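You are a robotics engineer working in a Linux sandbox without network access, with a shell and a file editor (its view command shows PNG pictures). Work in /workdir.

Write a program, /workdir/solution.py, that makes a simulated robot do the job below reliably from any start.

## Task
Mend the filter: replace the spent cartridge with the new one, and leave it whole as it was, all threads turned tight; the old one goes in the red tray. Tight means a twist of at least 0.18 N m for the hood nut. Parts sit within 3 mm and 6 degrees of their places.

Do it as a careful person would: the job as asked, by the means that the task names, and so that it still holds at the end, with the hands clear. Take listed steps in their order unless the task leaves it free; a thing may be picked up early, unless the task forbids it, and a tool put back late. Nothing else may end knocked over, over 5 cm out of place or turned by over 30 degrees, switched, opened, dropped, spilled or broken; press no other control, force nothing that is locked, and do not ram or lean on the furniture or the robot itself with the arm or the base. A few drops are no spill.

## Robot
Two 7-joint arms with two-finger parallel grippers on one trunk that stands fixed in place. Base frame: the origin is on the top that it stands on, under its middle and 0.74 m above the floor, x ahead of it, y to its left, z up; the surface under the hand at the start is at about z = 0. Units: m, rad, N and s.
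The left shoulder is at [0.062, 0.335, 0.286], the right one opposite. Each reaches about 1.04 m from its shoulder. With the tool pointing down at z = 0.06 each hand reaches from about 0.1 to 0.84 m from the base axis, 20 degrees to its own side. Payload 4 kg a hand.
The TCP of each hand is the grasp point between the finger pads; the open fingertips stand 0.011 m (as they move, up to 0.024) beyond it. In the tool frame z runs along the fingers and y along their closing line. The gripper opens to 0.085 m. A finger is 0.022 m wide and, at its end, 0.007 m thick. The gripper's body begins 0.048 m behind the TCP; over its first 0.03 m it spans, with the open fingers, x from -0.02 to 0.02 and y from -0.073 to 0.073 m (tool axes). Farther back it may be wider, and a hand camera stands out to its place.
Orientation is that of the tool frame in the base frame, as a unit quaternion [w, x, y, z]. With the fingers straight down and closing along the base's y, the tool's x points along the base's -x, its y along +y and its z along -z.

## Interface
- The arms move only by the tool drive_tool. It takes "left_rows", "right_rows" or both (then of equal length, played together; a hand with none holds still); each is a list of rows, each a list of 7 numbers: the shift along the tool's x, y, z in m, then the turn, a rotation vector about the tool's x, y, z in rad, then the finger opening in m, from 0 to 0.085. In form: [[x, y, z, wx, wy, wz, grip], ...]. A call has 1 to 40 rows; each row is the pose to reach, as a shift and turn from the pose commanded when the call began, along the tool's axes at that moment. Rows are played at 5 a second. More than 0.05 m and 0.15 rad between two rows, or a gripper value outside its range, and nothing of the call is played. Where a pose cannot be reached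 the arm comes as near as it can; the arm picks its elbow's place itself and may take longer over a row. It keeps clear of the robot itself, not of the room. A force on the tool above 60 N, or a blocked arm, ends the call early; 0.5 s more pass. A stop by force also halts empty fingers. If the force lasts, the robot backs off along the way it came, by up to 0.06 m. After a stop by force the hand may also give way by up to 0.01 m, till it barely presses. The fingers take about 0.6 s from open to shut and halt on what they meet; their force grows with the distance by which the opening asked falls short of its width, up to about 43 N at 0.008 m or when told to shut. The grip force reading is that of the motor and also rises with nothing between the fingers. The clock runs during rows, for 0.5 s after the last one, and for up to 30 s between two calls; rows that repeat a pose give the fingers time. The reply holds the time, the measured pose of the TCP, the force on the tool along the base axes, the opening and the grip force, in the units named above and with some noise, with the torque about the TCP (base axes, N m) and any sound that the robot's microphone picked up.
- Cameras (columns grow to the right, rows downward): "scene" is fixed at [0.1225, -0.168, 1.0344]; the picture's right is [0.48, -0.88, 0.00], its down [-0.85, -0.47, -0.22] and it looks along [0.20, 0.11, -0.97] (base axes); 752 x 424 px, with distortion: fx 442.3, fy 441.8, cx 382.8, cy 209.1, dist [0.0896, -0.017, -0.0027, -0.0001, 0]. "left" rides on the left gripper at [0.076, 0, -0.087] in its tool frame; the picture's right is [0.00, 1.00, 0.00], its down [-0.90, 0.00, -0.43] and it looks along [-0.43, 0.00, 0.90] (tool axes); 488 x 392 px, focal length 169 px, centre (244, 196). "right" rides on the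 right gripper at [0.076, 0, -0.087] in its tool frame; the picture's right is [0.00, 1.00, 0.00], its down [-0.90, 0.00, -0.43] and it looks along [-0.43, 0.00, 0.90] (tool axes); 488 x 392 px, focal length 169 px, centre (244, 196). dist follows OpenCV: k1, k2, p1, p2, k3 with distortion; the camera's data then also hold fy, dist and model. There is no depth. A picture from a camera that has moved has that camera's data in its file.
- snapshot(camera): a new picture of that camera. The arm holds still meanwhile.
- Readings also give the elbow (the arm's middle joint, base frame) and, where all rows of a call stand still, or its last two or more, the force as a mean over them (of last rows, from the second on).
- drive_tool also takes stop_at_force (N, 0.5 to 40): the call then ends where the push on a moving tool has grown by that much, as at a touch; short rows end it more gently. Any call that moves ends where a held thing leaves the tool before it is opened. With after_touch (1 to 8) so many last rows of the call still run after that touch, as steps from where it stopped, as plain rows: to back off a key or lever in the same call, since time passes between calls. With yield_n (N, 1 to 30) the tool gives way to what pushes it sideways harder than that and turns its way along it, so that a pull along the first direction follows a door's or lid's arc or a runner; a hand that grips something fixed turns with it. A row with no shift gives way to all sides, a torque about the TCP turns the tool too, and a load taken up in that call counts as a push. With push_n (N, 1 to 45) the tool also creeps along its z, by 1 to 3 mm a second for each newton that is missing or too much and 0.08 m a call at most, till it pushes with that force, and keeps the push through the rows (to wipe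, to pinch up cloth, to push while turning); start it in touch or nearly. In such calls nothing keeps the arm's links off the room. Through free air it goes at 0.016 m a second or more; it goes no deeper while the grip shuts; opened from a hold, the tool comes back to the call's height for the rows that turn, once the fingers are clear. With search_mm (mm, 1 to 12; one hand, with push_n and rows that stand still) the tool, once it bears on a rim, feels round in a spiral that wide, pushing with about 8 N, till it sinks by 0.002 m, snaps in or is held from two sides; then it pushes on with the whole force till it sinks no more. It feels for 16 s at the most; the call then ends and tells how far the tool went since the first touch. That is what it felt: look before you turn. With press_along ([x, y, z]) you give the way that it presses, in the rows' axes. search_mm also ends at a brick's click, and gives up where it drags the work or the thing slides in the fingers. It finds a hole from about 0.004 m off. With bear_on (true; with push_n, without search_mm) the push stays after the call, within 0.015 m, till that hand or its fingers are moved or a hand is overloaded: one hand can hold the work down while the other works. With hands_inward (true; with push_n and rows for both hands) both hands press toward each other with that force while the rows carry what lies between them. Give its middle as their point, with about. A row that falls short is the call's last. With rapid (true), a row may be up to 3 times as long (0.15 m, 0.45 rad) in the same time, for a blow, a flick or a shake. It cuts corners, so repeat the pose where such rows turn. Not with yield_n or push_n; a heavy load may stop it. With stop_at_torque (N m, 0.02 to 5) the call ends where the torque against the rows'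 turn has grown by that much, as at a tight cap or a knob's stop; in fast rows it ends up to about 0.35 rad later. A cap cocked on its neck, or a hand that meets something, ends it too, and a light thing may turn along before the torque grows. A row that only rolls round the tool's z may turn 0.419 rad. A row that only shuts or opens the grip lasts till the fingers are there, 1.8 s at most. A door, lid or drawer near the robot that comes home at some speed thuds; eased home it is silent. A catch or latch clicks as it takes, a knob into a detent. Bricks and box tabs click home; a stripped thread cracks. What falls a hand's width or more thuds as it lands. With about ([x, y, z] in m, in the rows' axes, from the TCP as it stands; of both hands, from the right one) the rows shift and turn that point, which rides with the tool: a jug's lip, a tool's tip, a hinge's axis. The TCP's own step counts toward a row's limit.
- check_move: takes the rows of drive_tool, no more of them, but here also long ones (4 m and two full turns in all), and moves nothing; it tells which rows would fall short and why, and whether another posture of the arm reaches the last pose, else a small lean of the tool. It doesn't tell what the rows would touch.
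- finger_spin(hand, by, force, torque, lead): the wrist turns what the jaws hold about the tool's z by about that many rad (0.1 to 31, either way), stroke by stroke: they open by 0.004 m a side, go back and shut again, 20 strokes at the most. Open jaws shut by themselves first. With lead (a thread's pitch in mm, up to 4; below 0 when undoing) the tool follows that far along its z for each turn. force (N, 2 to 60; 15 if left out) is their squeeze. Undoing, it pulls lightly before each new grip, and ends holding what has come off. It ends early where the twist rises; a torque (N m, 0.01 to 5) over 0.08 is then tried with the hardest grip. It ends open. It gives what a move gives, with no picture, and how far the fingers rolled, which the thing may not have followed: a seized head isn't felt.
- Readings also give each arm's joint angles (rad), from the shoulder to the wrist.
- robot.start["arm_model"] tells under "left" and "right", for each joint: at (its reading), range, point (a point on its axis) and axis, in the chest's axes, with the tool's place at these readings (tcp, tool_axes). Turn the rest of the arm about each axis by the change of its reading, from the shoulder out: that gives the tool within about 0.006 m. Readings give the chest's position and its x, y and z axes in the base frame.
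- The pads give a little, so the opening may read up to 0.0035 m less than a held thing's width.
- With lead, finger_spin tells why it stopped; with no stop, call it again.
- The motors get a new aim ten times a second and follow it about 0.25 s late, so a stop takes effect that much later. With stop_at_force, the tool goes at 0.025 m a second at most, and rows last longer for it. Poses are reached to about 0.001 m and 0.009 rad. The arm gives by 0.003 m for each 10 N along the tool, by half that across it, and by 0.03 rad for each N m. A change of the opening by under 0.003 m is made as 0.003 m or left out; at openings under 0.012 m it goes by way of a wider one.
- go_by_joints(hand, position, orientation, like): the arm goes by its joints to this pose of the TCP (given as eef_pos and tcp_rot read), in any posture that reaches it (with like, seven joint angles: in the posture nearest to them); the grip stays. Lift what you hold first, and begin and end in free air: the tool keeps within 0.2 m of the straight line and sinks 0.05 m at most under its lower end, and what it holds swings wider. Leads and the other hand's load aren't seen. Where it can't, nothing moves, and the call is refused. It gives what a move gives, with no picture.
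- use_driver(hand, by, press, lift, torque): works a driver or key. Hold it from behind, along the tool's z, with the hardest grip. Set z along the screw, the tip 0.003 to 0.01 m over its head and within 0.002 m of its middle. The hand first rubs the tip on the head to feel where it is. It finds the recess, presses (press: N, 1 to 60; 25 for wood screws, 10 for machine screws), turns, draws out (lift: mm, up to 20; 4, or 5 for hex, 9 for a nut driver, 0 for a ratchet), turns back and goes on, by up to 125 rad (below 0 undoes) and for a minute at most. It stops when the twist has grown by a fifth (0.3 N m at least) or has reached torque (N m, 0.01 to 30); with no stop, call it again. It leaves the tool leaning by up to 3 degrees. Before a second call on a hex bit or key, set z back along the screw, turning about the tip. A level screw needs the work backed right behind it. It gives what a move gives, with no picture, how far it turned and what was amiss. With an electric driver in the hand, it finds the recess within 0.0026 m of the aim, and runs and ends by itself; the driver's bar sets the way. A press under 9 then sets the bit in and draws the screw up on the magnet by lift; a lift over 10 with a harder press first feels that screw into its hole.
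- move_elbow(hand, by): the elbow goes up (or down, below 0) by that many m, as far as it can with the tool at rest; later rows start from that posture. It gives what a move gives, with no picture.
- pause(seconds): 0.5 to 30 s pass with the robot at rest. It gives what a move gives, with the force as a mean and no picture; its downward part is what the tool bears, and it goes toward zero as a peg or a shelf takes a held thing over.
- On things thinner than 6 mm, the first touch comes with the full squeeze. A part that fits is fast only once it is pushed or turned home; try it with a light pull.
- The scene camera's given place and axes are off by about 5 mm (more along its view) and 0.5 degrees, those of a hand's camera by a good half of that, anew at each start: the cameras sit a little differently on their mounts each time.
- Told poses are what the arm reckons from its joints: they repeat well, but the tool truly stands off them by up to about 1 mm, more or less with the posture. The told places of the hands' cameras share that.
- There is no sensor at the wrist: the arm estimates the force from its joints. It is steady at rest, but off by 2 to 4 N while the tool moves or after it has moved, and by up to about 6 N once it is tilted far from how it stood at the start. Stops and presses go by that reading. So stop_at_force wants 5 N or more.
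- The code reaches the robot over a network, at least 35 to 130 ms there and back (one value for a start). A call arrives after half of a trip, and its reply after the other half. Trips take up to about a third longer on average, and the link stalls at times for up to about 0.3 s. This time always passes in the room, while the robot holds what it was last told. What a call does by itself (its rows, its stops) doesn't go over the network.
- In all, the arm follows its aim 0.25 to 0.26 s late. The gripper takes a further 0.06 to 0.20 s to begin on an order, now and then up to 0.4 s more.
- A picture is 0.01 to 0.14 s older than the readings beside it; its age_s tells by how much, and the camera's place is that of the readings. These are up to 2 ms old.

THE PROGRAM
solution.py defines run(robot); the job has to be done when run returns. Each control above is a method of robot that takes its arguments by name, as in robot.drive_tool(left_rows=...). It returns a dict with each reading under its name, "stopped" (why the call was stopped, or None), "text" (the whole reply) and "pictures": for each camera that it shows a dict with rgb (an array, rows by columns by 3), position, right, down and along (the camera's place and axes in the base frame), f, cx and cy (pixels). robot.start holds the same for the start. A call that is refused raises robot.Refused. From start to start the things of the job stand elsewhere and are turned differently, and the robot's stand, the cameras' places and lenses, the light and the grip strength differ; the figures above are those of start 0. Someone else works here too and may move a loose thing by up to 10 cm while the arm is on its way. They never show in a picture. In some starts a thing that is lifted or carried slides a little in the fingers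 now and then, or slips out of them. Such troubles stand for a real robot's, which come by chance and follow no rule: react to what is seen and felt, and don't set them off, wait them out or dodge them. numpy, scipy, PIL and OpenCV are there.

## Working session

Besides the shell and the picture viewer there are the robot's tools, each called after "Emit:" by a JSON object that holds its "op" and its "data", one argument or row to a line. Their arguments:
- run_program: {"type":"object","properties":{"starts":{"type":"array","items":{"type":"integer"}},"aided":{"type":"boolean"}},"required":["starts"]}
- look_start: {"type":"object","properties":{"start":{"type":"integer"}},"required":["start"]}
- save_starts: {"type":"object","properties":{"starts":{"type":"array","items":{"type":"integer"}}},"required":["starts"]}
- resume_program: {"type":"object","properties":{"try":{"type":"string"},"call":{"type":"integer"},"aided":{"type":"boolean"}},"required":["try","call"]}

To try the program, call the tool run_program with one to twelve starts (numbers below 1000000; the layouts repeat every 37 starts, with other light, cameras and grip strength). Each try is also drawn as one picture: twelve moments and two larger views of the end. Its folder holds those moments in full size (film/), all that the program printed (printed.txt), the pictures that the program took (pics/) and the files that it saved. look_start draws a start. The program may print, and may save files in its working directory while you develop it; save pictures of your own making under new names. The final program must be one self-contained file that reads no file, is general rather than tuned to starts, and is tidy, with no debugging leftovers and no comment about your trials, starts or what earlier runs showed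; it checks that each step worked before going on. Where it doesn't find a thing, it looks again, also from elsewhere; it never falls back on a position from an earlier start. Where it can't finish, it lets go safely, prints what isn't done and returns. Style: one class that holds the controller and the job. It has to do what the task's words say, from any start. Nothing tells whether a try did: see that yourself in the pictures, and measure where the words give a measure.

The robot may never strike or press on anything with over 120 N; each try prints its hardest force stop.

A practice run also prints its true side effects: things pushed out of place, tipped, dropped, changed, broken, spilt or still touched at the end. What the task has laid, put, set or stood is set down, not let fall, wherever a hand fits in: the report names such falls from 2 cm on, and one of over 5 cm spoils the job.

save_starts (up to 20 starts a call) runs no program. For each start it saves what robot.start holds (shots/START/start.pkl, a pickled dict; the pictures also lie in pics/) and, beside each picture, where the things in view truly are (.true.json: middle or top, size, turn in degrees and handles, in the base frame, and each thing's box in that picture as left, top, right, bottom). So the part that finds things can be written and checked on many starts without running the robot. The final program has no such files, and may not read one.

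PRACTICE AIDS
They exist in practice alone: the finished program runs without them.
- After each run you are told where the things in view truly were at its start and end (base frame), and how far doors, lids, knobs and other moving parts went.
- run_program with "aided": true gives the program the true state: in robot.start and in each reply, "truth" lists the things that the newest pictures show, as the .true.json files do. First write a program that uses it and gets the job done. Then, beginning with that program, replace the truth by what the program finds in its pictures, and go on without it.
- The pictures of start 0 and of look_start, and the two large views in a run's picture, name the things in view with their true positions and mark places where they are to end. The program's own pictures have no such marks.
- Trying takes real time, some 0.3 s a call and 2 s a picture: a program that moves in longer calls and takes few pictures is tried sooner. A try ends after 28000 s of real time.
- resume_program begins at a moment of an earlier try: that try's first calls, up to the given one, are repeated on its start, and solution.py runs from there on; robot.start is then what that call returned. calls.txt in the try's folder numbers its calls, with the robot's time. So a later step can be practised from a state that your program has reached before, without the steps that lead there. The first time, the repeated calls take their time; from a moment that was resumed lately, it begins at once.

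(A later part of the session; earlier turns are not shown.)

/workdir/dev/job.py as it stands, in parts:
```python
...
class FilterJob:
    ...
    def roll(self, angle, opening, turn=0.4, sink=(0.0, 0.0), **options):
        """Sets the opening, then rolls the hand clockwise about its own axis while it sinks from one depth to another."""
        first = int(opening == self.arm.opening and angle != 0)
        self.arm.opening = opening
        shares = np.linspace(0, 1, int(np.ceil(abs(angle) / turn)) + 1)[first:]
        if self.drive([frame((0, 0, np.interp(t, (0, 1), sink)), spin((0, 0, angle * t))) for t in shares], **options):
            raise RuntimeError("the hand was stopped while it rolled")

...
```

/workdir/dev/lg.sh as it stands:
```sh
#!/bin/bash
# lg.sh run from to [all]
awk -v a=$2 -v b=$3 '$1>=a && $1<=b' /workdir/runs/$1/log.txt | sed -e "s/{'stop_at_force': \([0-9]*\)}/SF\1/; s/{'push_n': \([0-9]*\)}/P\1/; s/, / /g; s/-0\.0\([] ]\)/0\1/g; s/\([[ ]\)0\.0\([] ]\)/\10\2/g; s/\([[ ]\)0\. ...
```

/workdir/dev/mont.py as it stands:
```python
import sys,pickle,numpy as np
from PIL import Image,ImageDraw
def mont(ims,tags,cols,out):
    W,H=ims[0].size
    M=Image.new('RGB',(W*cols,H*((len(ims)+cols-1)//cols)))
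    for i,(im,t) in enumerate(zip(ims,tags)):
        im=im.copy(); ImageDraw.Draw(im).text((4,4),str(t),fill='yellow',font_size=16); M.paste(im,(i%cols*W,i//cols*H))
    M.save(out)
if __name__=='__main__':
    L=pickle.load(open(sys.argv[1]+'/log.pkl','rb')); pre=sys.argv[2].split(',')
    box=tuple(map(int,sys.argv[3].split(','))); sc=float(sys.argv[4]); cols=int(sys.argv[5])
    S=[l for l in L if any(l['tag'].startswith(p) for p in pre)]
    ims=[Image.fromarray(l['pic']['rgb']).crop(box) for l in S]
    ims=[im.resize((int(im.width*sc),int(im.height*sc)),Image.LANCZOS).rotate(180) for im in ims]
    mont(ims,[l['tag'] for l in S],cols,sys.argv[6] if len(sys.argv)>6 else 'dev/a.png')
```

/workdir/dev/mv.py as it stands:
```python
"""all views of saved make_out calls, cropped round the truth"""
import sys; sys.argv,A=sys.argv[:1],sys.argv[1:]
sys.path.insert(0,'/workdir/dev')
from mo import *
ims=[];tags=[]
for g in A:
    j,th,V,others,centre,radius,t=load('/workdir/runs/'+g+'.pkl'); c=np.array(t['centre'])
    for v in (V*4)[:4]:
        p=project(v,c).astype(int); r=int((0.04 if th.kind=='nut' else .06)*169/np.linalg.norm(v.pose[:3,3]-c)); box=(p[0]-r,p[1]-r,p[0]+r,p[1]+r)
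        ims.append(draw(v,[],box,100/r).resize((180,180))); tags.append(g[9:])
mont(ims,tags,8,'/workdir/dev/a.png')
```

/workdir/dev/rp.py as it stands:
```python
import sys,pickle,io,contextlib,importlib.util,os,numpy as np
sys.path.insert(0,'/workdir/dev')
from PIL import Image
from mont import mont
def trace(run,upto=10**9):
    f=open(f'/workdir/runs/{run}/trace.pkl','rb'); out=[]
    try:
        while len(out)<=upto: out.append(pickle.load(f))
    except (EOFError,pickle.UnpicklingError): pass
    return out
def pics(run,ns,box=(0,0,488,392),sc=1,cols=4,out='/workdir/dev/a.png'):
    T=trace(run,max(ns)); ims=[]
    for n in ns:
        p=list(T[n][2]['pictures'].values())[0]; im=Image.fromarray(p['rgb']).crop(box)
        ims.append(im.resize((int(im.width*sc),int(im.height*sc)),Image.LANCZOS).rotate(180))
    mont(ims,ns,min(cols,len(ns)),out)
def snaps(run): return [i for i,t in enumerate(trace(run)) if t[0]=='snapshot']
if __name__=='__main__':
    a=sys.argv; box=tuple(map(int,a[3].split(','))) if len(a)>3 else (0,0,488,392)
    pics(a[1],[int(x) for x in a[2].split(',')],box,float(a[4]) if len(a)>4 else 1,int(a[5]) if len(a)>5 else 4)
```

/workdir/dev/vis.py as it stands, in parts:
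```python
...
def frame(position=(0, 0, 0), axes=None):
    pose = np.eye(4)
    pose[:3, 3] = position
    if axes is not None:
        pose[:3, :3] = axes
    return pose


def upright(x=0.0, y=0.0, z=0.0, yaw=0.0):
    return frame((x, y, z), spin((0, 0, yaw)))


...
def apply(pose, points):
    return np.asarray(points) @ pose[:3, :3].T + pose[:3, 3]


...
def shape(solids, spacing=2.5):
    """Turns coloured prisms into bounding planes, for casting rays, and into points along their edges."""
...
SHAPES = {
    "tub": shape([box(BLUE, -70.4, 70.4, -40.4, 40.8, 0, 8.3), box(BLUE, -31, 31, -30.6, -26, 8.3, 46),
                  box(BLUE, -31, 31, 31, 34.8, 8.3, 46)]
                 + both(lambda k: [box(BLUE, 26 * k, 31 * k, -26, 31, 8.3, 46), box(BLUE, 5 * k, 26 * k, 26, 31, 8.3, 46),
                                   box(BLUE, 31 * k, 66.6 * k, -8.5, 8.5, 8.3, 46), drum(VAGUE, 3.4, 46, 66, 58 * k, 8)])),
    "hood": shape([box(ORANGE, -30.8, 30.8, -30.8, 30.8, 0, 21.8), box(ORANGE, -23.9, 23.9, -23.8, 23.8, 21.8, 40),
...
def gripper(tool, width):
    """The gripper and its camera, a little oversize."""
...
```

```bash
cd /workdir && cat > dev/ev.sh <<'E'
#!/bin/bash
# ev.sh run [from to]
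awk -v a=${2:-0} -v b=${3:-9999} '$1>=a && $1<=b' /workdir/runs/$1/log.txt | grep -E "TOSSED|LOCATE|GRIP|LAY|RESULT|TROUBLE" | sed -e 's/@.*//; s/, / /g; s/  */ /g; s/\([[ -]\)0\./\1./g; s/\.0\([] ]\)/\1/g' | cut -d' ' -f1,3- | cut -c1-${W:-150}
E
chmod +x dev/ev.sh; for s in 0 27; do echo == $s; dev/ev.sh 024_start$s | head -22; done
```

```text
== 0
71 TOSSED nut 
77 LOCATE 1.47 2 [.79 .79 .79] nut [189.4 -84.9 32.6] -82 tilt173.7 f0.57 ERR [1.4 1.1 3.6] yaw 20 tilt 180 
83 LOCATE .00 3 [.4 .39 .39] nut [189.4 -84.9 32.6] -82 tilt173.7 f0.37 ERR [1.4 1.1 3.6] yaw 20 tilt 180 
88 LOCATE 1.68 2 [.88 .87 .87] nut [189.1 -85.1 30.6] 90.1 tilt179.5 f0.81 ERR [1.1 .9 1.6] yaw 20 tilt 180 
94 LOCATE .54 3 [.42 .42 .42] nut [253.6 -53 12] 34.9 tilt81.1 f0.12 ERR [65.6 33 -17] yaw 20 tilt 180 
102 LOCATE .95 4 [.72 .72 .72] nut [106.6 -299.3 10.5] -169.6 tilt83.9 f0.23 ERR [-81.4 -213.3 -18.5] yaw 20 tilt 180 
114 LOCATE .75 4 [.51 .52 .5 ] nut [376.8 -89 19.6] 64.8 tilt164.4 f0.25 ERR [176.8 -25 -52.4] yaw -54 tilt 0 
121 LOCATE .99 3 [.67 .67 .67] nut [107.6 -302.2 12.3] -170.8 tilt78.8 f0.32 ERR [-80.4 -216.2 -16.7] yaw 20 tilt 180 
121 TROUBLE the nut isn't to be found ['stand_up' 'locate'] 
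127 LOCATE 1.44 2 [.77 .77 .77] nut [189.4 -84.9 31] -86.7 tilt172.6 f0.66 ERR [1.4 1.1 2] yaw 20 tilt 180 
133 LOCATE .56 3 [.41 .41 .41] nut [252.4 -55.2 14.7] 31.9 tilt80.1 f0.15 ERR [64.4 30.8 -14.3] yaw 20 tilt 180 
138 LOCATE 1.65 2 [.87 .87 .87] nut [189 -85 30] -14.6 tilt179.5 f0.77 ERR [1 1 1] yaw 20 tilt 180 
144 LOCATE .69 3 [.45 .43 .43] nut [235.7 -52 21] 121.9 tilt155.9 f0.12 ERR [47.7 34 -8] yaw 20 tilt 180 
152 LOCATE .96 4 [.72 .72 .72] nut [107.7 -299.3 11.1] -171.3 tilt83.3 f0.24 ERR [-80.3 -213.3 -17.9] yaw 20 tilt 180 
164 LOCATE .78 4 [.52 .51 .51] nut [376.9 -90.9 20.7] 58.8 tilt165.9 f0.26 ERR [176.9 -26.9 -51.3] yaw -54 tilt 0 
171 LOCATE 1.00 3 [.67 .67 .67] nut [109.3 -303.2 11.5] -168.7 tilt79.7 f0.29 ERR [-78.7 -217.2 -17.5] yaw 20 tilt 180 
171 TROUBLE the nut isn't to be found ['stand_up' 'locate'] 
177 LOCATE 1.41 2 [.78 .78 .78] nut [190.1 -85.4 38.6] -72.7 tilt169.1 f0.59 ERR [2.1 .6 9.6] yaw 20 tilt 180 
183 LOCATE .55 3 [.42 .42 .41] nut [251.3 -53.2 13.1] 32 tilt82.9 f0.14 ERR [63.3 32.8 -15.9] yaw 20 tilt 180 
188 LOCATE 1.67 2 [.88 .88 .88] nut [189.1 -85.1 30.4] 81.3 tilt179.1 f0.75 ERR [1.1 .9 1.4] yaw 20 tilt 180 
194 LOCATE .68 3 [.42 .42 .41] nut [233 -54.2 22.4] 107.5 tilt148.1 f0.14 ERR [45 31.8 -6.6] yaw 20 tilt 180 
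202 LOCATE .97 4 [.72 .72 .71] nut [108.3 -299.4 10.8] -165 tilt87 f0.24 ERR [-79.7 -213.4 -18.2] yaw 20 tilt 180 
== 27
18 GRIP new cartridge 0 slant 1 [ .62 1.04 -.45] cost .4 
24 TOSSED new cartridge 
34 LOCATE 1.78 4 [.96 .94 .94] new c [243.8 32.9 28.6] -14.1 tilt89.4 f0.83 ERR [-.2 -.1 1.6] yaw -14 tilt 90 
42 LOCATE 1.75 4 [.96 .95 .95] new c [244.1 33.6 27.9] -14.1 tilt88.4 f0.79 ERR [.1 .6 .9] yaw -14 tilt 90 
49 GRIP new cartridge 90 slant 12 [ .32 .32 -.77] cost 10.2 
52 LAY [ .388 -.067] slant 0 [ .53 .81 -.16] strain .2 crowd  
69 LOCATE 1.66 4 [.94 .94 .94] new c [388.5 -67.9 27.9] 30.2 tilt88.1 f0.71 ERR [-.5 1.1 .9] yaw 30 tilt 90 
77 GRIP new cartridge 45 slant 45 [ .29 .8 -.17] cost 4.9 
80 LAY [.178 .068] slant 44 [.51 1.32 .59] strain .6 crowd  
91 RESULT new c [176.4 69 28] 59.9 tilt0 f0.91 ERR [-1.6 1 ] yaw 60 tilt 0 
100 GRIP new cartridge 45 slant 46 [.51 1.36 .6 ] cost -1.5 
107 TOSSED new cartridge 
113 LOCATE .67 2 [.47 .47 .48] new c [202.9 -142.5 29.6] -105.4 tilt16.4 f0.19 ERR [39.9 -14.5 1.6] yaw 87 tilt 180 
121 LOCATE .69 4 [.57 .55 .56] new c [379.3 -437.3 31.5] 10 tilt144.5 f0.10 ERR [216.3 -309.3 3.5] yaw 87 tilt 180 
125 LOCATE 1.09 2 [.72 .71 .71] new c [-8.4 12.3 38.3] 170.3 tilt152 f0.33 ERR [-171.4 140.3 10.3] yaw 87 tilt 180 
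133 LOCATE .00 4 [.34 .31 .31] new c [-8.4 12.3 38.3] 170.3 tilt152 f0.17 ERR [-171.4 140.3 10.3] yaw 87 tilt 180 
141 LOCATE .57 4 [.47 .46 .45] new c [389.7 -473.5 25] -65.5 tilt2 f0.10 ERR [226.7 -345.5 -3] yaw 87 tilt 180 
147 LOCATE .92 3 [.6 .6 .6] new c [23.8 .7 29.3] -97.4 tilt87.6 f0.32 ERR [-139.2 128.7 1.3] yaw 87 tilt 180 
155 LOCATE 1.28 4 [.5 .5 .49] new c [159.3 -128.4 28] -92.6 tilt178.5 f0.38 ERR [-3.7 -.4 -] yaw 87 tilt 180 
159 LOCATE 1.29 2 [.5 .5 .48] new c [161.9 -129.8 27.4] -2.8 tilt177 f0.09 ERR [-1.1 -1.8 -.6] yaw 87 tilt 180 
167 GRIP new cartridge 135 slant 44 [.47 .99 1.36] cost 15.5 
174 TOSSED new cartridge 
```

```bash
cd /workdir && dev/ev.sh 024_start27 175 260; python dev/mv.py 024_start0/mo77 024_start0/mo83 024_start27/mo155 024_start27/mo113 $(ls runs/024_start27/mo*.pkl | sed 's/runs.//; s/.pkl//' | awk -F mo '$2>175 && $2<215' | head -4)
```

```text
184 LOCATE 1.50 4 [.81 .8 .79] new c [133.6 -266.7 28.2] -141.2 tilt89.1 f0.70 ERR [.6 .3 1.2] yaw -142 tilt 90 
188 LOCATE 1.79 2 [.96 .96 .96] new c [134.1 -265.5 28.5] -140.5 tilt89.2 f0.83 ERR [1.1 1.5 1.5] yaw -142 tilt 90 
196 LOCATE .00 4 [.33 .33 .32] new c [134.1 -265.5 28.5] -140.5 tilt89.2 f0.12 ERR [1.1 1.5 1.5] yaw -142 tilt 90 
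201 LOCATE 1.89 2 [.96 .96 .96] new c [133.6 -266.8 27.8] -141.4 tilt88.6 f0.92 ERR [.6 .2 .8] yaw -142 tilt 90 
207 LOCATE .96 3 [.69 .69 .69] new c [9.5 8.7 25.4] -179.5 tilt168.2 f0.26 ERR [-123.5 275.7 -1.6] yaw -142 tilt 90 
215 LOCATE .00 4 [.34 .34 .34] new c [9.5 8.7 25.4] -179.5 tilt168.2 f0.24 ERR [-123.5 275.7 -1.6] yaw -142 tilt 90 
219 LOCATE 1.86 2 [.95 .95 .94] new c [133.5 -266.2 27.6] -141.8 tilt89.5 f0.91 ERR [.5 .8 .6] yaw -142 tilt 90 
219 TROUBLE the new cartridge isn't to be found ['stand_up' 'locate'] 
229 LOCATE 1.51 4 [.81 .8 .8 ] new c [133.5 -266.4 28.3] -141.2 tilt89.3 f0.53 ERR [.5 .6 1.3] yaw -142 tilt 90 
233 LOCATE 1.81 2 [.96 .96 .95] new c [133.9 -265.7 28.5] -140.6 tilt89.2 f0.85 ERR [.9 1.3 1.5] yaw -142 tilt 90 
241 LOCATE .00 4 [.33 .32 .32] new c [133.9 -265.7 28.5] -140.6 tilt89.2 f0.07 ERR [.9 1.3 1.5] yaw -142 tilt 90 
246 LOCATE 1.87 2 [.95 .95 .95] new c [133.5 -266.7 28] -141.4 tilt89 f0.92 ERR [.5 .3 1] yaw -142 tilt 90 
252 LOCATE .96 3 [.69 .69 .68] new c [9.6 7.3 26.6] 179.3 tilt168 f0.18 ERR [-123.4 274.3 -.4] yaw -142 tilt 90 
260 LOCATE .00 4 [.37 .37 .36] new c [9.6 7.3 26.6] 179.3 tilt168 f0.14 ERR [-123.4 274.3 -.4] yaw -142 tilt 90 
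```

View /workdir/dev/a.png

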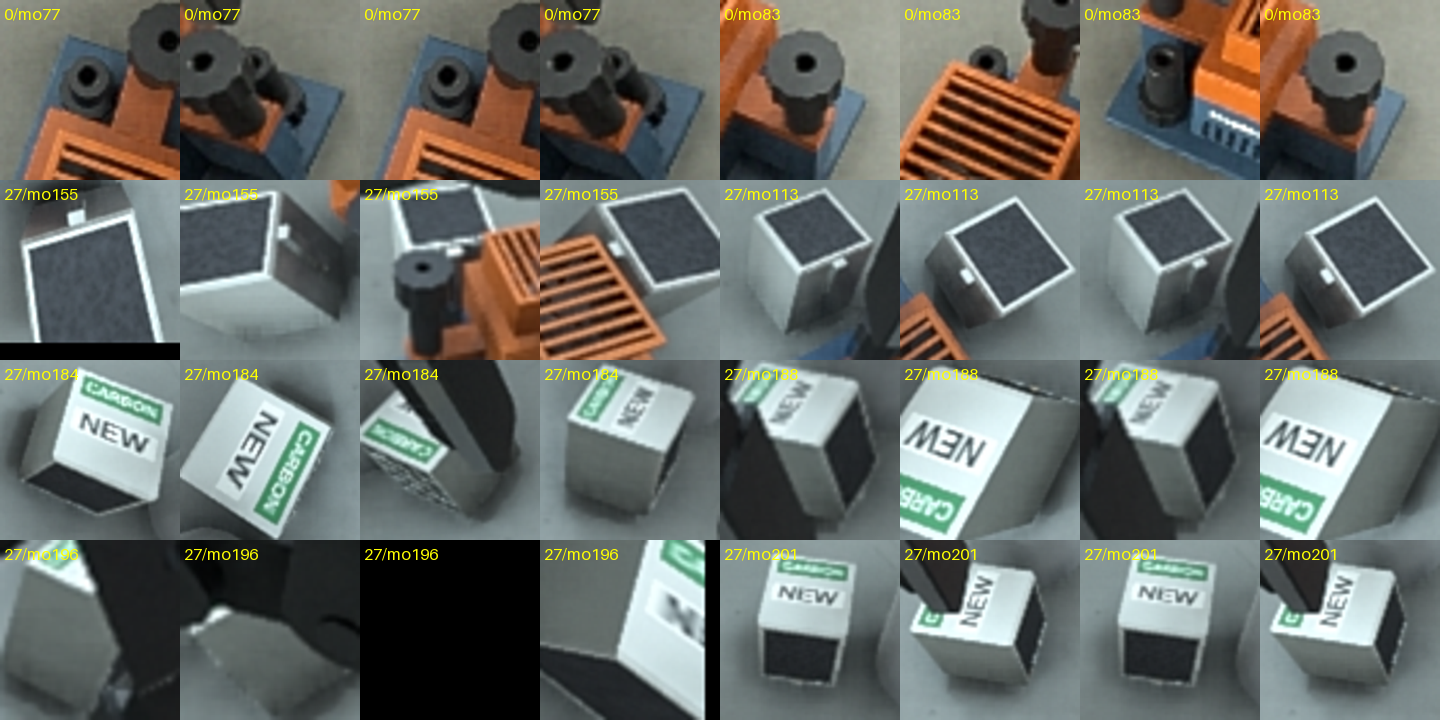

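```bash
cd /workdir && for s in 4 24 29; do echo == $s; W=130 dev/ev.sh 024_start$s | grep -B3 -A2 TROUBLE | head -40; done
```

```text
== 4
255 TOSSED nut 
265 LOCATE 1.04 4 [.61 .61 .61] nut [442.8 -34.1 15.7] 32.8 tilt73.1 f0.42 ERR [.8 2.9 4.7] yaw 38 tilt 81 
273 LOCATE 1.19 4 [.62 .62 .61] nut [441.5 -34.4 8.6] 27.8 tilt100.4 f0.57 ERR [-.5 2.6 -2.4] yaw 38 tilt 81 
277 TROUBLE the fingers met something on their way to the nut ['stand_up' 'pick' 'grasp' 'reach_for'] 
288 LOCATE 1.38 4 [.62 .62 .62] nut [441.6 -36.9 10.9] -135.4 tilt76 f0.39 ERR [-.4 .1 -.1] yaw 38 tilt 81 
293 TROUBLE the fingers met something on their way to the nut ['stand_up' 'pick' 'grasp' 'reach_for'] 
306 LOCATE 1.46 4 [.63 .63 .63] nut [441.7 -37.1 10.5] -137.9 tilt78.8 f0.82 ERR [-.3 -.1 -.5] yaw 38 tilt 81 
316 GRIP nut 45 slant 42 [.37 .64 .18] cost 16.7 
== 24
93 GRIP new cartridge 45 slant 45 [.38 .56 .03] cost -2.3 
100 TOSSED new cartridge 
110 LOCATE 1.52 4 [.93 .93 .93] new c [308.3 22.9 25.7] -5.3 tilt87.3 f0.59 ERR [2.3 -1.1 .7] yaw 5 tilt 90 
116 TROUBLE the fingers met something on their way to the new cartridge ['toss' 'pick' 'grasp' 'reach_for'] 
129 LOCATE 1.59 4 [.94 .94 .94] new c [308.1 23.1 26.1] .4 tilt88.4 f0.65 ERR [2.1 -.9 1.1] yaw 5 tilt 90 
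134 TROUBLE the fingers met something on their way to the new cartridge ['toss' 'pick' 'grasp' 'reach_for'] 
147 LOCATE 1.60 4 [.94 .95 .94] new c [308.1 23 25.7] .6 tilt88.2 f0.66 ERR [2.1 -1 .7] yaw 5 tilt 90 
153 GRIP new cartridge 90 slant 0 [.41 .55 1.08] cost 10.5 
--
358 LOCATE 1.55 4 [.81 .81 .81] nut [324.9 -92.2 21.6] 48.3 tilt179.4 f0.73 ERR [.9 -1.2 .6] yaw -178 tilt 180 
366 GRIP nut 135 slant 45 [.29 .84 .29] cost 14.4 
373 TOSSED nut 
383 TROUBLE the arm doesn't get to where it should ['stand_up' 'locate' 'travel' 'move'] 
389 TROUBLE the arm doesn't get to where it should ['stand_up' 'locate' 'travel' 'move'] 
395 LOCATE 1.31 2 [.71 .7 .7 ] nut [432.6 -78.3 13.5] 120.4 tilt80.6 f0.61 ERR [.6 .7 2.5] yaw 142 tilt 81 
405 TROUBLE the arm doesn't get to where it should ['stand_up' 'locate' 'travel' 'move'] 
413 LOCATE 1.35 3 [.67 .67 .67] nut [432.7 -78.5 11.4] 120.8 tilt83.5 f0.68 ERR [.7 .5 .4] yaw 142 tilt 81 
417 TROUBLE the arm doesn't get to where it should ['stand_up' 'pick' 'grasp' 'hover' 'travel' 'travel' 'move'] 
== 29
69 TOSSED nut 
79 LOCATE 1.36 4 [.57 .57 .57] nut [424.9 411.7 10.5] 67.2 tilt80.2 f0.76 ERR [.9 .7 -.5] yaw -118 tilt 81 
87 LOCATE 1.56 4 [.69 .69 .69] nut [425.2 411.6 10.6] 66.7 tilt81 f0.87 ERR [1.2 .6 -.4] yaw -118 tilt 81 
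94 TROUBLE the fingers met something on their way to the nut ['stand_up' 'pick' 'grasp' 'reach_for'] 
107 LOCATE 1.55 4 [.68 .68 .68] nut [425.2 411.4 10.6] 66.3 tilt80.2 f0.87 ERR [1.2 .4 -.4] yaw -118 tilt 81 
112 TROUBLE the fingers met something on their way to the nut ['stand_up' 'pick' 'grasp' 'reach_for'] 
123 LOCATE 1.55 4 [.68 .68 .6 ] nut [425.3 411.5 10.5] 66.6 tilt81.1 f0.41 ERR [1.3 .5 -.5] yaw -118 tilt 81 
129 TROUBLE the fingers met something on their way to the nut ['stand_up' 'pick' 'grasp' 'reach_for'] 
142 LOCATE 1.55 4 [.69 .69 .69] nut [425.2 411.6 10.9] 66.8 tilt81.2 f0.87 ERR [1.2 .6 -.1] yaw -118 tilt 81 
151 GRIP nut 90 slant 31 [ .47 .95 -.66] cost 20.5 
--
421 GRIP hood 90 slant 21 [.53 .72 1.02] cost 10.4 
428 TOSSED hood 
439 LOCATE 1.69 4 [.95 .94 .95] hood [450.1 432.3 20.6] -101.6 tilt178.4 f0.74 ERR [2.1 .3 .6] yaw 78 tilt 180 
446 TROUBLE the fingers met something on their way to the hood ['stand_up' 'pick' 'grasp' 'reach_for'] 
459 LOCATE 1.68 4 [.95 .95 .96] hood [449.7 432.4 20.6] -101.5 tilt179.5 f0.72 ERR [1.7 .4 .6] yaw 78 tilt 180 
465 GRIP hood 180 slant 1 [.4 .5 1.12] cost 24.2 
```

```bash
cd /workdir && for s in 35 5 6; do echo == $s; W=130 dev/ev.sh 024_start$s | grep -B2 -A1 TROUBLE | head -40; done; cat runs/024_start*/log.txt | grep -c RESULT; cat runs/024_start*/log.txt | grep -c " GRIP"
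```

```text
== 35
83 LOCATE 1.62 4 [.74 .74 .75] nut [298.2 8.8 11] -160.4 tilt80.7 f0.88 ERR [.2 .8 ] yaw 23 tilt 81 
91 LOCATE 1.62 4 [.71 .71 .72] nut [298.1 8.5 11.1] -160.5 tilt80.1 f0.86 ERR [.1 .5 .1] yaw 23 tilt 81 
98 TROUBLE the fingers met something on their way to the nut ['stand_up' 'pick' 'grasp' 'reach_for'] 
109 LOCATE 1.57 4 [.7 .71 .71] nut [298.1 8.6 10.5] -160.4 tilt80 f0.82 ERR [.1 .6 -.5] yaw 23 tilt 81 
116 TROUBLE the fingers met something on their way to the nut ['stand_up' 'pick' 'grasp' 'reach_for'] 
129 LOCATE 1.57 4 [.72 .72 .72] nut [298 8.5 11.2] -160.6 tilt80.7 f0.85 ERR [ .5 .2] yaw 23 tilt 81 
--
325 GRIP hood 135 slant 41 [ .27 .81 -.14] cost 19.9 
332 TOSSED hood 
345 TROUBLE the arm doesn't get to where it should ['stand_up' 'locate' 'travel' 'move'] 
353 LOCATE 1.70 3 [.96 .95 .94] hood [264.8 -69.9 30.9] -6 tilt111 f0.74 ERR [.8 .1 .9] yaw 174 tilt 111 
363 TROUBLE the arm doesn't get to where it should ['stand_up' 'locate' 'travel' 'move'] 
371 LOCATE 1.71 3 [.95 .96 .95] hood [263.9 -69.6 30.3] -5.9 tilt110.7 f0.75 ERR [-.1 .4 .3] yaw 174 tilt 111 
379 GRIP hood 90 slant 19 [.27 .25 .56] cost 10.7 
382 LAY [.215 .211] slant 2 [.59 1.01 .26] strain .3 crowd  
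395 TROUBLE the arm doesn't get to where it should ['stand_up' 'locate' 'travel' 'move'] 
401 LOCATE 1.75 2 [.95 .96 .96] hood [214.6 212.4 31.8] .2 tilt90 f0.79 ERR [-.4 -.6 .8] yaw -179 tilt 90 
--
444 LOCATE 1.83 2 [.94 .94 .93] spent [59.7 52.4 27.3] -135.2 tilt88.7 f0.56 ERR [-.3 .4 .3] yaw -135 tilt 90 
448 LOCATE 1.89 2 [.96 .96 .95] spent [59.8 51.9 23.3] -134.3 tilt2.9 f0.93 ERR [-.2 -.1 -3.7] yaw -135 tilt 90 
452 TROUBLE the arm doesn't get to where it should ['discard' 'locate' 'travel' 'move'] 
460 LOCATE 1.71 3 [.77 .76 .75] spent [58.7 51.9 24.9] 154.2 tilt89.2 f0.94 ERR [-1.3 -.1 -2.1] yaw -135 tilt 90 
472 TROUBLE the arm doesn't get to where it should ['discard' 'locate' 'travel' 'move'] 
482 LOCATE 1.71 3 [.77 .76 .74] spent [58.9 51.8 25.1] -28.5 tilt90.9 f0.94 ERR [-1.1 -.2 -1.9] yaw -135 tilt 90 
490 LOCATE 1.91 2 [.97 .96 .97] spent [58.6 53.5 22.5] 44.4 tilt89 f0.65 ERR [-1.4 1.5 -4.5] yaw -135 tilt 90 
500 TROUBLE the arm doesn't get to where it should ['discard' 'locate' 'travel' 'move'] 
508 LOCATE 1.69 3 [.76 .75 .74] spent [58.6 51.8 24.8] 145.7 tilt89.5 f0.71 ERR [-1.4 -.2 -2.2] yaw -135 tilt 90 
--
530 LOCATE 1.80 3 [.96 .96 .94] spent [59.2 53.2 22.3] -135.9 tilt90.7 f0.82 ERR [-.8 1.2 -4.7] yaw -135 tilt 90 
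534 LOCATE 1.76 2 [.92 .93 .93] spent [62 53.2 25.5] 138.8 tilt91.7 f0.82 ERR [2 1.2 -1.5] yaw -135 tilt 90 
534 TROUBLE the spent cartridge isn't to be found ['discard' 'locate'] 
== 5
365 LAY [ .229 -.023] slant 33 [ .26 .55 -.41] strain .4 crowd  
376 RESULT nut [223.5 -12.5 20.5] .7 tilt0 f0.94 ERR [-.5 .5 -.5] yaw 22 tilt 0 
384 TROUBLE the fingers met something on their way to the new cartridge ['toss' 'pick' 'grasp' 'reach_for'] 
397 LOCATE 1.73 4 [.78 .78 .77] new c [453.6 -194.7 28.7] 166.6 tilt0.1 f0.94 ERR [-.4 .3 .7] yaw 167 tilt 0 
== 6
235 LOCATE 1.85 2 [.96 .95 .95] hood [130.7 -184.1 20.2] -38 tilt179.7 f0.66 ERR [-1.3 .9 .2] yaw 142 tilt 180 
243 GRIP hood 135 slant 44 [ .4 .73 -.84] cost 19.6 
245 TROUBLE the hood isn't seen where it should be ['stand_up' 'pick' 'grasp' 'gauge' 'gauge'] 
257 LOCATE 1.85 2 [.95 .96 .96] hood [130.9 -180.1 19.9] -38.1 tilt179.6 f0.89 
30
84
```

```bash
cd /workdir && W=210; export W; dev/lg.sh 024_start29 88 94 all; dev/lg.sh 024_start29 111 112 all;  dev/lg.sh 024_start29 443 446 all; echo; dev/lg.sh 024_start35 95 98 all; dev/lg.sh 024_start35 114 116 all; W=330 dev/lg.sh 024_start35 340 343 all;  echo; W=330 dev/lg.sh 024_start24 378 381 all; dev/lg.sh 024_start24 114 116 all; echo; dev/lg.sh 024_start5 381 384 all
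```

```text
88 206.5 . l 21 [-.0727 -.0019 .0252 -.0001 -.0008 2.7125 .0378] -> [.446 .3951 .1397] w .0383 g 0 F [.5 -.3 -1.1] T .14 j7 .541 @383/40
89 209.1 . l 10 [.0002 0 -.0001 .5465 -.5462 -.0013 .0378] -> [.4468 .3947 .1403] w .0383 g .1 F [.2 -1.5 -1.2] T .33 j7 .01 @387/40
90 210.1 . l 2 [.0122 .0122 -.0172 -.0004 -.0001 .0006 .0378] -> [.4611 .3751 .1405] w .0383 g .1 F [1.2 -.2 -2.5] T .42 j7 -.045 @388/40
91 214.5 . l 19 [.0434 .0435 .063 .0003 -.0003 .0005 .0378] SF10 -> [.461 .3756 .0525] w .0383 g 0 F [1.1 -1.4 -.6] T .52 j7 -.126 @391/40
92 214.5 gauge nut [424.4 411.4 10.6] 66.2 tilt80.7 f0.95 ERR [.4 .4 -.4] yaw -118.0 tilt 81 @392/40
93 216.9 . l 8 [-.0008 .001 .0348 .004 .009 .0038 .0378] SF10 -> [.4479 .3905 .0338] w .0381 g .1 F [1.8 -2.2 .3] T .45 j7 -.133 STOP 8: the force on the tool changed by as much as was asked; the commanded pose
94 218.2 . l 3 [.0013 .0008 .0075 .0026 .0041 -.0018 .0378] SF10 -> [.4475 .3896 .0325] w .0383 g 0 F [2.4 -1.4 -.9] T .52 j7 -.133 STOP 3: the force on the tool changed by as much as was asked; the commanded p
94 218.2 TROUBLE the fingers met something on their way to the nut ['stand_up' 'pick' 'grasp' 'reach_for'] @395/40
111 260.7 . l 16 [-.0126 .0002 .0729 -.0004 -.0004 .0005 .0378] SF10 -> [.43 .41 .0804] w .0375 g 0 F [.6 -1.2 -1.0] T .03 j7 1.026 STOP 14: the force on the tool changed by as much as was asked; the commanded 
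112 261.9 . l 4 [-.0024 .0002 .0135 -.0014 -.0013 .0015 .0378] SF10 -> [.4308 .4099 .0805] w .0375 g .1 F [-.6 -1.5 -1.6] T -.01 j7 1.025 STOP 3: the force on the tool changed by as much as was asked; the comma
112 261.9 TROUBLE the fingers met something on their way to the nut ['stand_up' 'pick' 'grasp' 'reach_for'] @459/50
443 944.2 . l 17 [.0547 .0007 .0577 -.0005 -.0006 -.0006 .082] SF10 -> [.5031 .4218 .0629] w .0829 g 1.1 F [-1.5 1.2 5.3] T .5 j7 -.031 @1574/149
444 944.2 gauge hood [450.0 432.3 20.7] -101.5 tilt178.9 f0.62 ERR [2.0 .3 .7] yaw 78.0 tilt 180 @1575/149
445 945.5 . l 9 [.0022 .0004 .0365 .0009 -.0117 -.008 .082] SF10 -> [.501 .4217 .0601] w .0824 g 0 F [-1.4 1.1 -1.9] T .26 j7 -.037 STOP 3: the force on the tool changed by as much as was asked; the commanded p
446 946.8 . l 8 [.0019 -.0001 .033 .0026 -.0071 -.0047 .082] SF10 -> [.5004 .4223 .059] w .0824 g .1 F [-1.4 1.2 .4] T .37 j7 -.035 STOP 3: the force on the tool changed by as much as was asked; the commanded p
446 946.8 TROUBLE the fingers met something on their way to the hood ['stand_up' 'pick' 'grasp' 'reach_for'] @1578/149

95 218.8 gauge nut [298.1 8.9 10.5] -161.0 tilt80.7 f0.73 ERR [.1 .9 -.5] yaw 23.0 tilt 81 @421/40
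96 220.9 . l 9 [.0002 -.0006 .0359 -.0007 .0097 .0082 .0378] SF10 -> [.2958 .0158 .0466] w .0375 g .1 F [-.9 -1.4 -.9] T .05 j7 .504 STOP 7: the force on the tool changed by as much as was asked; the commanded 
97 222.3 . l 5 [-.0007 .0002 .0154 .0037 .0041 -.0018 .0378] SF10 -> [.2948 .0165 .0428] w .0375 g 1.1 F [-.8 -.4 .7] T .03 j7 .503 STOP 4: the force on the tool changed by as much as was asked; the commanded p
98 223.4 . l 4 [-.0004 -.0005 .0115 .0039 .0041 .001 .0378] SF10 -> [.2952 .0161 .0425] w .0375 g 0 F [0 -1.8 1.1] T .08 j7 .497 STOP 3: the force on the tool changed by as much as was asked; the commanded pose
98 223.4 TROUBLE the fingers met something on their way to the nut ['stand_up' 'pick' 'grasp' 'reach_for'] @428/40
114 264.4 gauge nut [298.0 8.1 10.1] -160.7 tilt80.3 f0.81 ERR [0 .1 -.9] yaw 23.0 tilt 81 @494/51
115 266.6 . l 9 [.0001 -.001 .0353 -.0055 .0032 .0048 .0378] SF10 -> [.2986 .0425 .0372] w .0375 g .2 F [1.0 -1.6 1.9] T -.01 j7 2.456 STOP 8: the force on the tool changed by as much as was asked; the commande
116 267.6 . l 4 [-.0017 -.0006 .0128 -.0061 -.0013 -.0021 .0378] SF10 -> [.2983 .043 .0371] w .0375 g .1 F [2.1 -.4 3.2] T -.07 j7 2.461 STOP 2: the force on the tool changed by as much as was asked; the comman
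116 267.6 TROUBLE the fingers met something on their way to the nut ['stand_up' 'pick' 'grasp' 'reach_for'] @497/51
340 721.0 . r 13 [-.0453 -.0448 -.0001 -.0004 .0014 -1.5715 .085] -> [.31 -.0879 .1642] w .0853 g .1 F [-.2 -.1 -.2] T .22 j7 2.59 @1232/103
342 723.0 . r 13 [-.045 -.0449 -.0005 0 -.0007 -1.5714 .085] -> [.2838 -.1092 .1642] w .0853 g .1 F [-.4 1.5 .3] T .05 j7 3.065 right hand out of reach approached as far as the arm can: row 7 (row 7: joint 6 7 at its end (1 is at the shoulder); short by .004 m and .122 rad) @1236/103
343 723.7 . r 7 [-.0002 -.03 -.001 .0021 .002 -.7779 .085] -> [.2831 -.1086 .164] w .0853 g .1 F [-.2 .9 .6] T .08 j7 3.06 right hand out of reach approached as far as the arm can: row 1 (row 1: joint 6 7 at its end (1 is at the shoulder); short by .004 m and .122 rad) @1237/103

378 819.6 . l 13 [-.0453 .0454 0 .0014 .0006 1.5713 .085] -> [.4926 -.1335 .1642] w .0852 g .1 F [-1.5 .2 2.6] T -.05 j7 2.07 @1320/147
380 823.2 . l 13 [-.0447 .0449 -.0005 -.0009 0 1.5706 .085] -> [.4529 -.1663 .1644] w .0852 g .1 F [-2.9 .5 2.0] T -.01 j7 3.063 left hand out of reach approached as far as the arm can: row 11 (row 11: joint 7 at its end (1 is at the shoulder); short by .006 m and .14 rad) @1325/147
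381 824.0 . l 3 [.0059 .01 -.0007 .0014 -.0015 .275 .085] -> [.4529 -.1664 .1648] w .0852 g .2 F [-2.9 .5 2.1] T -.01 j7 3.061 left hand out of reach approached as far as the arm can: row 1 (row 1: joint 7 at its end (1 is at the shoulder); short by .006 m and .14 rad) @1326/147
114 251.1 . l 2 [.0174 -.0003 -.0158 -.0002 -.0002 -.0005 .069] -> [.3528 .0303 .1397] w .0692 g .1 F [-1.4 .4 2.9] T .11 j7 -.778 @392/51
115 254.6 . l 14 [.0433 -.0006 .0476 -.0002 -.0002 -.0005 .069] SF10 -> [.3523 .0293 .0808] w .0692 g .4 F [-1.8 -1.3 4.8] T .02 j7 -.752 STOP 14: the force on the tool changed by as much as was asked; the comm
116 255.9 . l 3 [.0039 -.0004 .0035 -.0017 -.0028 .0008 .069] SF10 -> [.3523 .0292 .0806] w .0692 g .2 F [-1.7 -.9 3.7] T 0 j7 -.754 STOP 3: the force on the tool changed by as much as was asked; the commanded 
116 255.9 TROUBLE the fingers met something on their way to the new cartridge ['toss' 'pick' 'grasp' 'reach_for'] @398/51

381 822.7 . l 15 [-.046 -.0002 .046 .0015 .0006 .0001 .069] SF10 -> [.408 -.182 .0757] w .0692 g 0 F [-.3 -2.2 -.7] T .18 j7 -1.178 @1335/142
382 822.7 gauge new c [454.3 -195.0 28.1] 166.7 tilt0.2 f1.00 ERR [.3 0 .1] yaw 167.0 tilt 0 @1337/143
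383 824.2 . l 8 [-.0001 .0007 .0349 .0051 .001 .0011 .069] SF10 -> [.4135 -.1838 .0707] w .0692 g .1 F [-1.1 -2.9 -1.4] T .27 j7 -1.169 STOP 4: the force on the tool changed by as much as was asked; the command
384 825.4 . l 7 [-.0005 -.0003 .0277 .0067 .0091 -.0013 .069] SF10 -> [.4137 -.1831 .0706] w .0692 g .1 F [.1 -2.1 1.0] T .13 j7 -1.169 STOP 3: the force on the tool changed by as much as was asked; the command
384 825.4 TROUBLE the fingers met something on their way to the new cartridge ['toss' 'pick' 'grasp' 'reach_for'] @1342/143
```

```bash
cd /workdir && cat > dev/hit.py <<'E'
"""hit.py run:n ... : model clearances of the hand at the end of a call"""
import sys; sys.path.insert(0,'/workdir/dev')
from rp import trace
import numpy as np
exec(open('/workdir/dev/vis.py').read()+open('/workdir/dev/job.py').read())
np.set_printoptions(precision=2,suppress=True,linewidth=200)
NM={'filter tub':'tub','fan hood':'hood','hood nut':'nut','red tray':'tray'}
MID={'tub':(0,0,.033),'hood':(0,0,.02),'nut':(0,0,.0205),'new cartridge':(0,.002,.028),'spent cartridge':(0,.002,.028),'tray':(0,0,.004)}
for a in sys.argv[1:]:
    run,n=a.split(':'); n=int(n); T=trace(run,n); name,kw,r=T[n]; h='left' if 'left_rows' in kw else 'right'
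    tool=frame(r[h+'_eef_pos'],Rotation.from_quat(np.roll(r[h+'_tcp_rot'],-1)).as_matrix()); G=gripper(tool,r[h+'_width'])
    tr=next(t[2]['truth'] for t in T[n::-1] if t[0]=='snapshot'); tr=tr['things'] if isinstance(tr,dict) else tr
    C=apply(tool,G.shape.corners); k=C[:,2].argmin()
    print(a,'z',tool[:3,2],'x',tool[:3,0],'low %.0f at'%(C[k,2]*1e3),G.shape.corners[k]*1e3,'j',np.array(r[h+'_joint angles']),'elbow',r[h+'_elbow'])
    for t in tr:
        kind=NM.get(t['name'],t['name']); c=np.array(t.get('centre',t.get('top')))
        if kind in MID and not t.get('tilt'):
            P=upright(*c,np.radians(t['yaw']))@frame(-np.array(MID[kind])); pts=apply(P,SHAPES[kind].points)
        else: pts=c[None]
        loc=apply(np.linalg.inv(tool),pts); d=np.maximum.reduceat(loc@G.shape.normals.T-G.shape.offsets,G.shape.first,1).min(1)
        if d.min()<.03: print('    ',t['name'],t.get('tilt'),'%.0f'%(d.min()*1e3),(loc[d.argmin()]*1e3).round(0))
E
python dev/hit.py 024_start29:94 024_start29:112 024_start29:129 024_start29:446 024_start35:98 024_start35:116 024_start24:116 024_start24:134 024_start5:384 024_start4:277 024_start4:293 024_start35:340 024_start24:378
```

```text
024_start29:94 z [-0.4   0.56 -0.72] x [ 0.87 -0.   -0.49] low -7 at [12.   33.15 23.74] j [ 0.44  1.01  0.37  1.58  0.23  1.16 -0.13] elbow [0.386, 0.184, 0.508]
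     filter tub 0 7 [ 44. -25. -59.]
     new cartridge 0 -2 [-10.  30.  10.]
     fan hood 0 10 [ 31. -70. -46.]
     hood nut 81 18 [-10.  -1.  37.]
     hood nut 0 -5 [ 24. -28. -78.]
024_start29:112 z [ 0.16 -0.07 -0.99] x [ 0.9  -0.4   0.17] low 55 at [-12.    32.75  23.84] j [-0.29  0.46  0.03  2.18 -0.34  0.38  1.02] elbow [0.2391, 0.3891, 0.6622]
     new cartridge 0 -1 [-11.  29.  23.]
024_start29:129 z [-0.53  0.23 -0.81] x [ 0.75 -0.31 -0.58] low 39 at [12.   33.15 23.74] j [0.13 0.95 0.23 1.38 0.08 1.39 0.42] elbow [0.4009, 0.2902, 0.5289]
     filter tub 0 17 [ 37.  -4. -27.]
     new cartridge 0 10 [-22.  41.  27.]
     fan hood 0 -3 [ 16. -53. -36.]
     hood nut 0 -1 [ 18. -15. -46.]
024_start29:446 z [-0.68  0.14 -0.72] x [ 0.71 -0.14 -0.69] low 38 at [100.  25. -66.] j [-0.29  1.24 -0.58  0.96  0.6   1.85 -0.04] elbow [0.438, 0.4511, 0.425]
     filter tub 0 -2 [ 10.  43. -19.]
     hood nut 81 24 [ 31. -73.  37.]
     spent cartridge 0 1 [ 13. -41. -19.]
024_start35:98 z [-0.05  0.15 -0.99] x [ 0.32 -0.93 -0.16] low 17 at [12.   32.75 23.84] j [ 1.17  0.7   0.31  1.89 -0.22  0.74  0.5 ] elbow [0.171, 0.0819, 0.607]
     filter tub 0 5 [-17.  38.  28.]
     fan hood 0 -3 [-12.  49. -24.]
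     hood nut 81 19 [13.  0. 30.]
     hood nut 0 29 [ -1.  89. -49.]
     red tray None -6 [  1. -27.  18.]
024_start35:116 z [-0.13 -0.68 -0.73] x [ 0.6  -0.64  0.49] low -2 at [-12.   -32.75  23.84] j [ 0.11  0.83 -0.21  2.38 -1.72  0.61  2.46] elbow [0.3681, 0.3021, 0.571]
     filter tub 0 2 [-14.  34.   1.]
     fan hood 0 -5 [-10.  43. -20.]
     hood nut 81 19 [ 9.  1. 43.]
     red tray None -5 [  7. -28.   3.]
024_start24:116 z [-0.66 -0.12 -0.74] x [ 0.73  0.12 -0.67] low 59 at [ 12.   -48.6   17.24] j [ 0.22  1.02 -0.51  1.4  -0.07  1.33 -0.75] elbow [0.4088, 0.2589, 0.51]
     filter tub 0 16 [ 36. -31. -13.]
     fan hood 0 1 [ 21.  51. -26.]
     hood nut 0 -5 [ 15. -40. -30.]
     hood nut 0 6 [ 26.  78. -39.]
024_start24:134 z [-0.67 -0.12 -0.73] x [-0.72 -0.13  0.68] low 61 at [-12.    48.6   17.24] j [-0.05  1.36 -1.26  1.38  0.55  1.47  1.84] elbow [0.4692, 0.3591, 0.3819]
     filter tub 0 16 [-36.  31. -13.]
     fan hood 0 1 [-16. -41. -21.]
     hood nut 0 -4 [-16.  40. -30.]
     hood nut 0 5 [-25. -77. -38.]
024_start5:384 z [ 0.68 -0.16 -0.71] x [ 0.7  -0.16  0.7 ] low 50 at [-12.   -48.6   17.24] j [ 1.77  1.02  0.84  1.75  0.02  0.19 -1.17] elbow [-0.006, -0.026, 0.501]
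     filter tub 0 27 [-67. -15. -59.]
     new cartridge 0 9 [ 1. 26. 23.]
     fan hood 0 10 [-30. -80. -51.]
     hood nut 0 3 [-43. -11. -73.]
024_start4:277 z [-0.09  0.16 -0.98] x [ 0.46 -0.87 -0.18] low 78 at [ 12.   -33.2   23.73] j [ 1.02  0.91  0.46  1.18 -0.3   1.29  0.51] elbow [0.24, 0.0501, 0.543]
     filter tub 0 28 [39. 38. 52.]
     fan hood 0 -5 [ 5. 28. 17.]
024_start4:293 z [ 0.36 -0.37 -0.86] x [ 0.6  -0.61  0.52] low 71 at [-12.   -32.8   23.83] j [ 0.5   0.54 -0.31  2.23 -0.68 -0.19  0.77] elbow [0.2508, 0.2309, 0.648]
     filter tub 0 19 [-31.  42.  42.]
     fan hood 0 -4 [ 4. 29. 18.]
     hood nut 0 5 [-17.  38.  -4.]
024_start35:340 z [-0.  0. -1.] x [0.1 1.  0. ] low 153 at [-12.    56.65  11.34] j [-0.06  1.21 -1.86  2.01 -2.02 -1.66  2.59] elbow [0.45, -0.3681, 0.441]
024_start24:378 z [ 0.  0. -1.] x [ 1.   -0.09  0.  ] low 153 at [-12.    56.6   11.38] j [ 0.54  1.02 -0.83  0.89 -2.45 -1.45  2.07] elbow [0.3711, 0.1539, 0.5081]
```

```bash
cd /workdir && ls dev && wc -l dev/vis.py dev/job.py && cat dev/mk.sh && df -h . | tail -1
```

```text
D.json
D2.json
a.png
b.png
base.py
bench.py
c.png
devtail.py
dims.py
e1.py
e2.py
e3.py
e4.py
e5.py
e6.py
e7.py
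e8.py
e9.py
ed.py
ev.sh
exp_drop.py
exp_tilt.py
hit.py
ja.py
job.py
job_v1.py
job_v2.py
job_v3.py
lg.sh
m0.png
m1.png
m2.png
mk.sh
mo.py
mont.py
mount.npy
mp.py
mv.py
nc.pkl
nc2.pkl
o0.txt
o1.txt
ov.py
plan.py
pp.sh
rp.py
sf.pkl
summ.py
t1.py
t10.py
t11.py
t12.py
t13.py
t14.py
t15.py
t16.py
t2.py
t20.py
t21.py
t22.py
t23.py
t24.py
t25.py
t26.py
t27.py
t28.py
t3.py
t4.py
t5.py
t6.py
t7.py
t8.py
t9.py
turns.py
undef.py
v0.py
v1.py
vis.py
vis_v1.py
vis_v2.py
vis_v3.py
  540 dev/vis.py
  922 dev/job.py
 1462 total
#!/bin/bash
# mk.sh [dev [stop-step]]
cd /workdir; cat dev/vis.py dev/job.py > solution.py
if [ "$1" = dev ]; then sed "s/STOP = ''/STOP = '$2'/" dev/devtail.py >> solution.py; fi
python -m py_compile solution.py && wc -l solution.py
/dev/vda        252G   16G   66G  20% /
```

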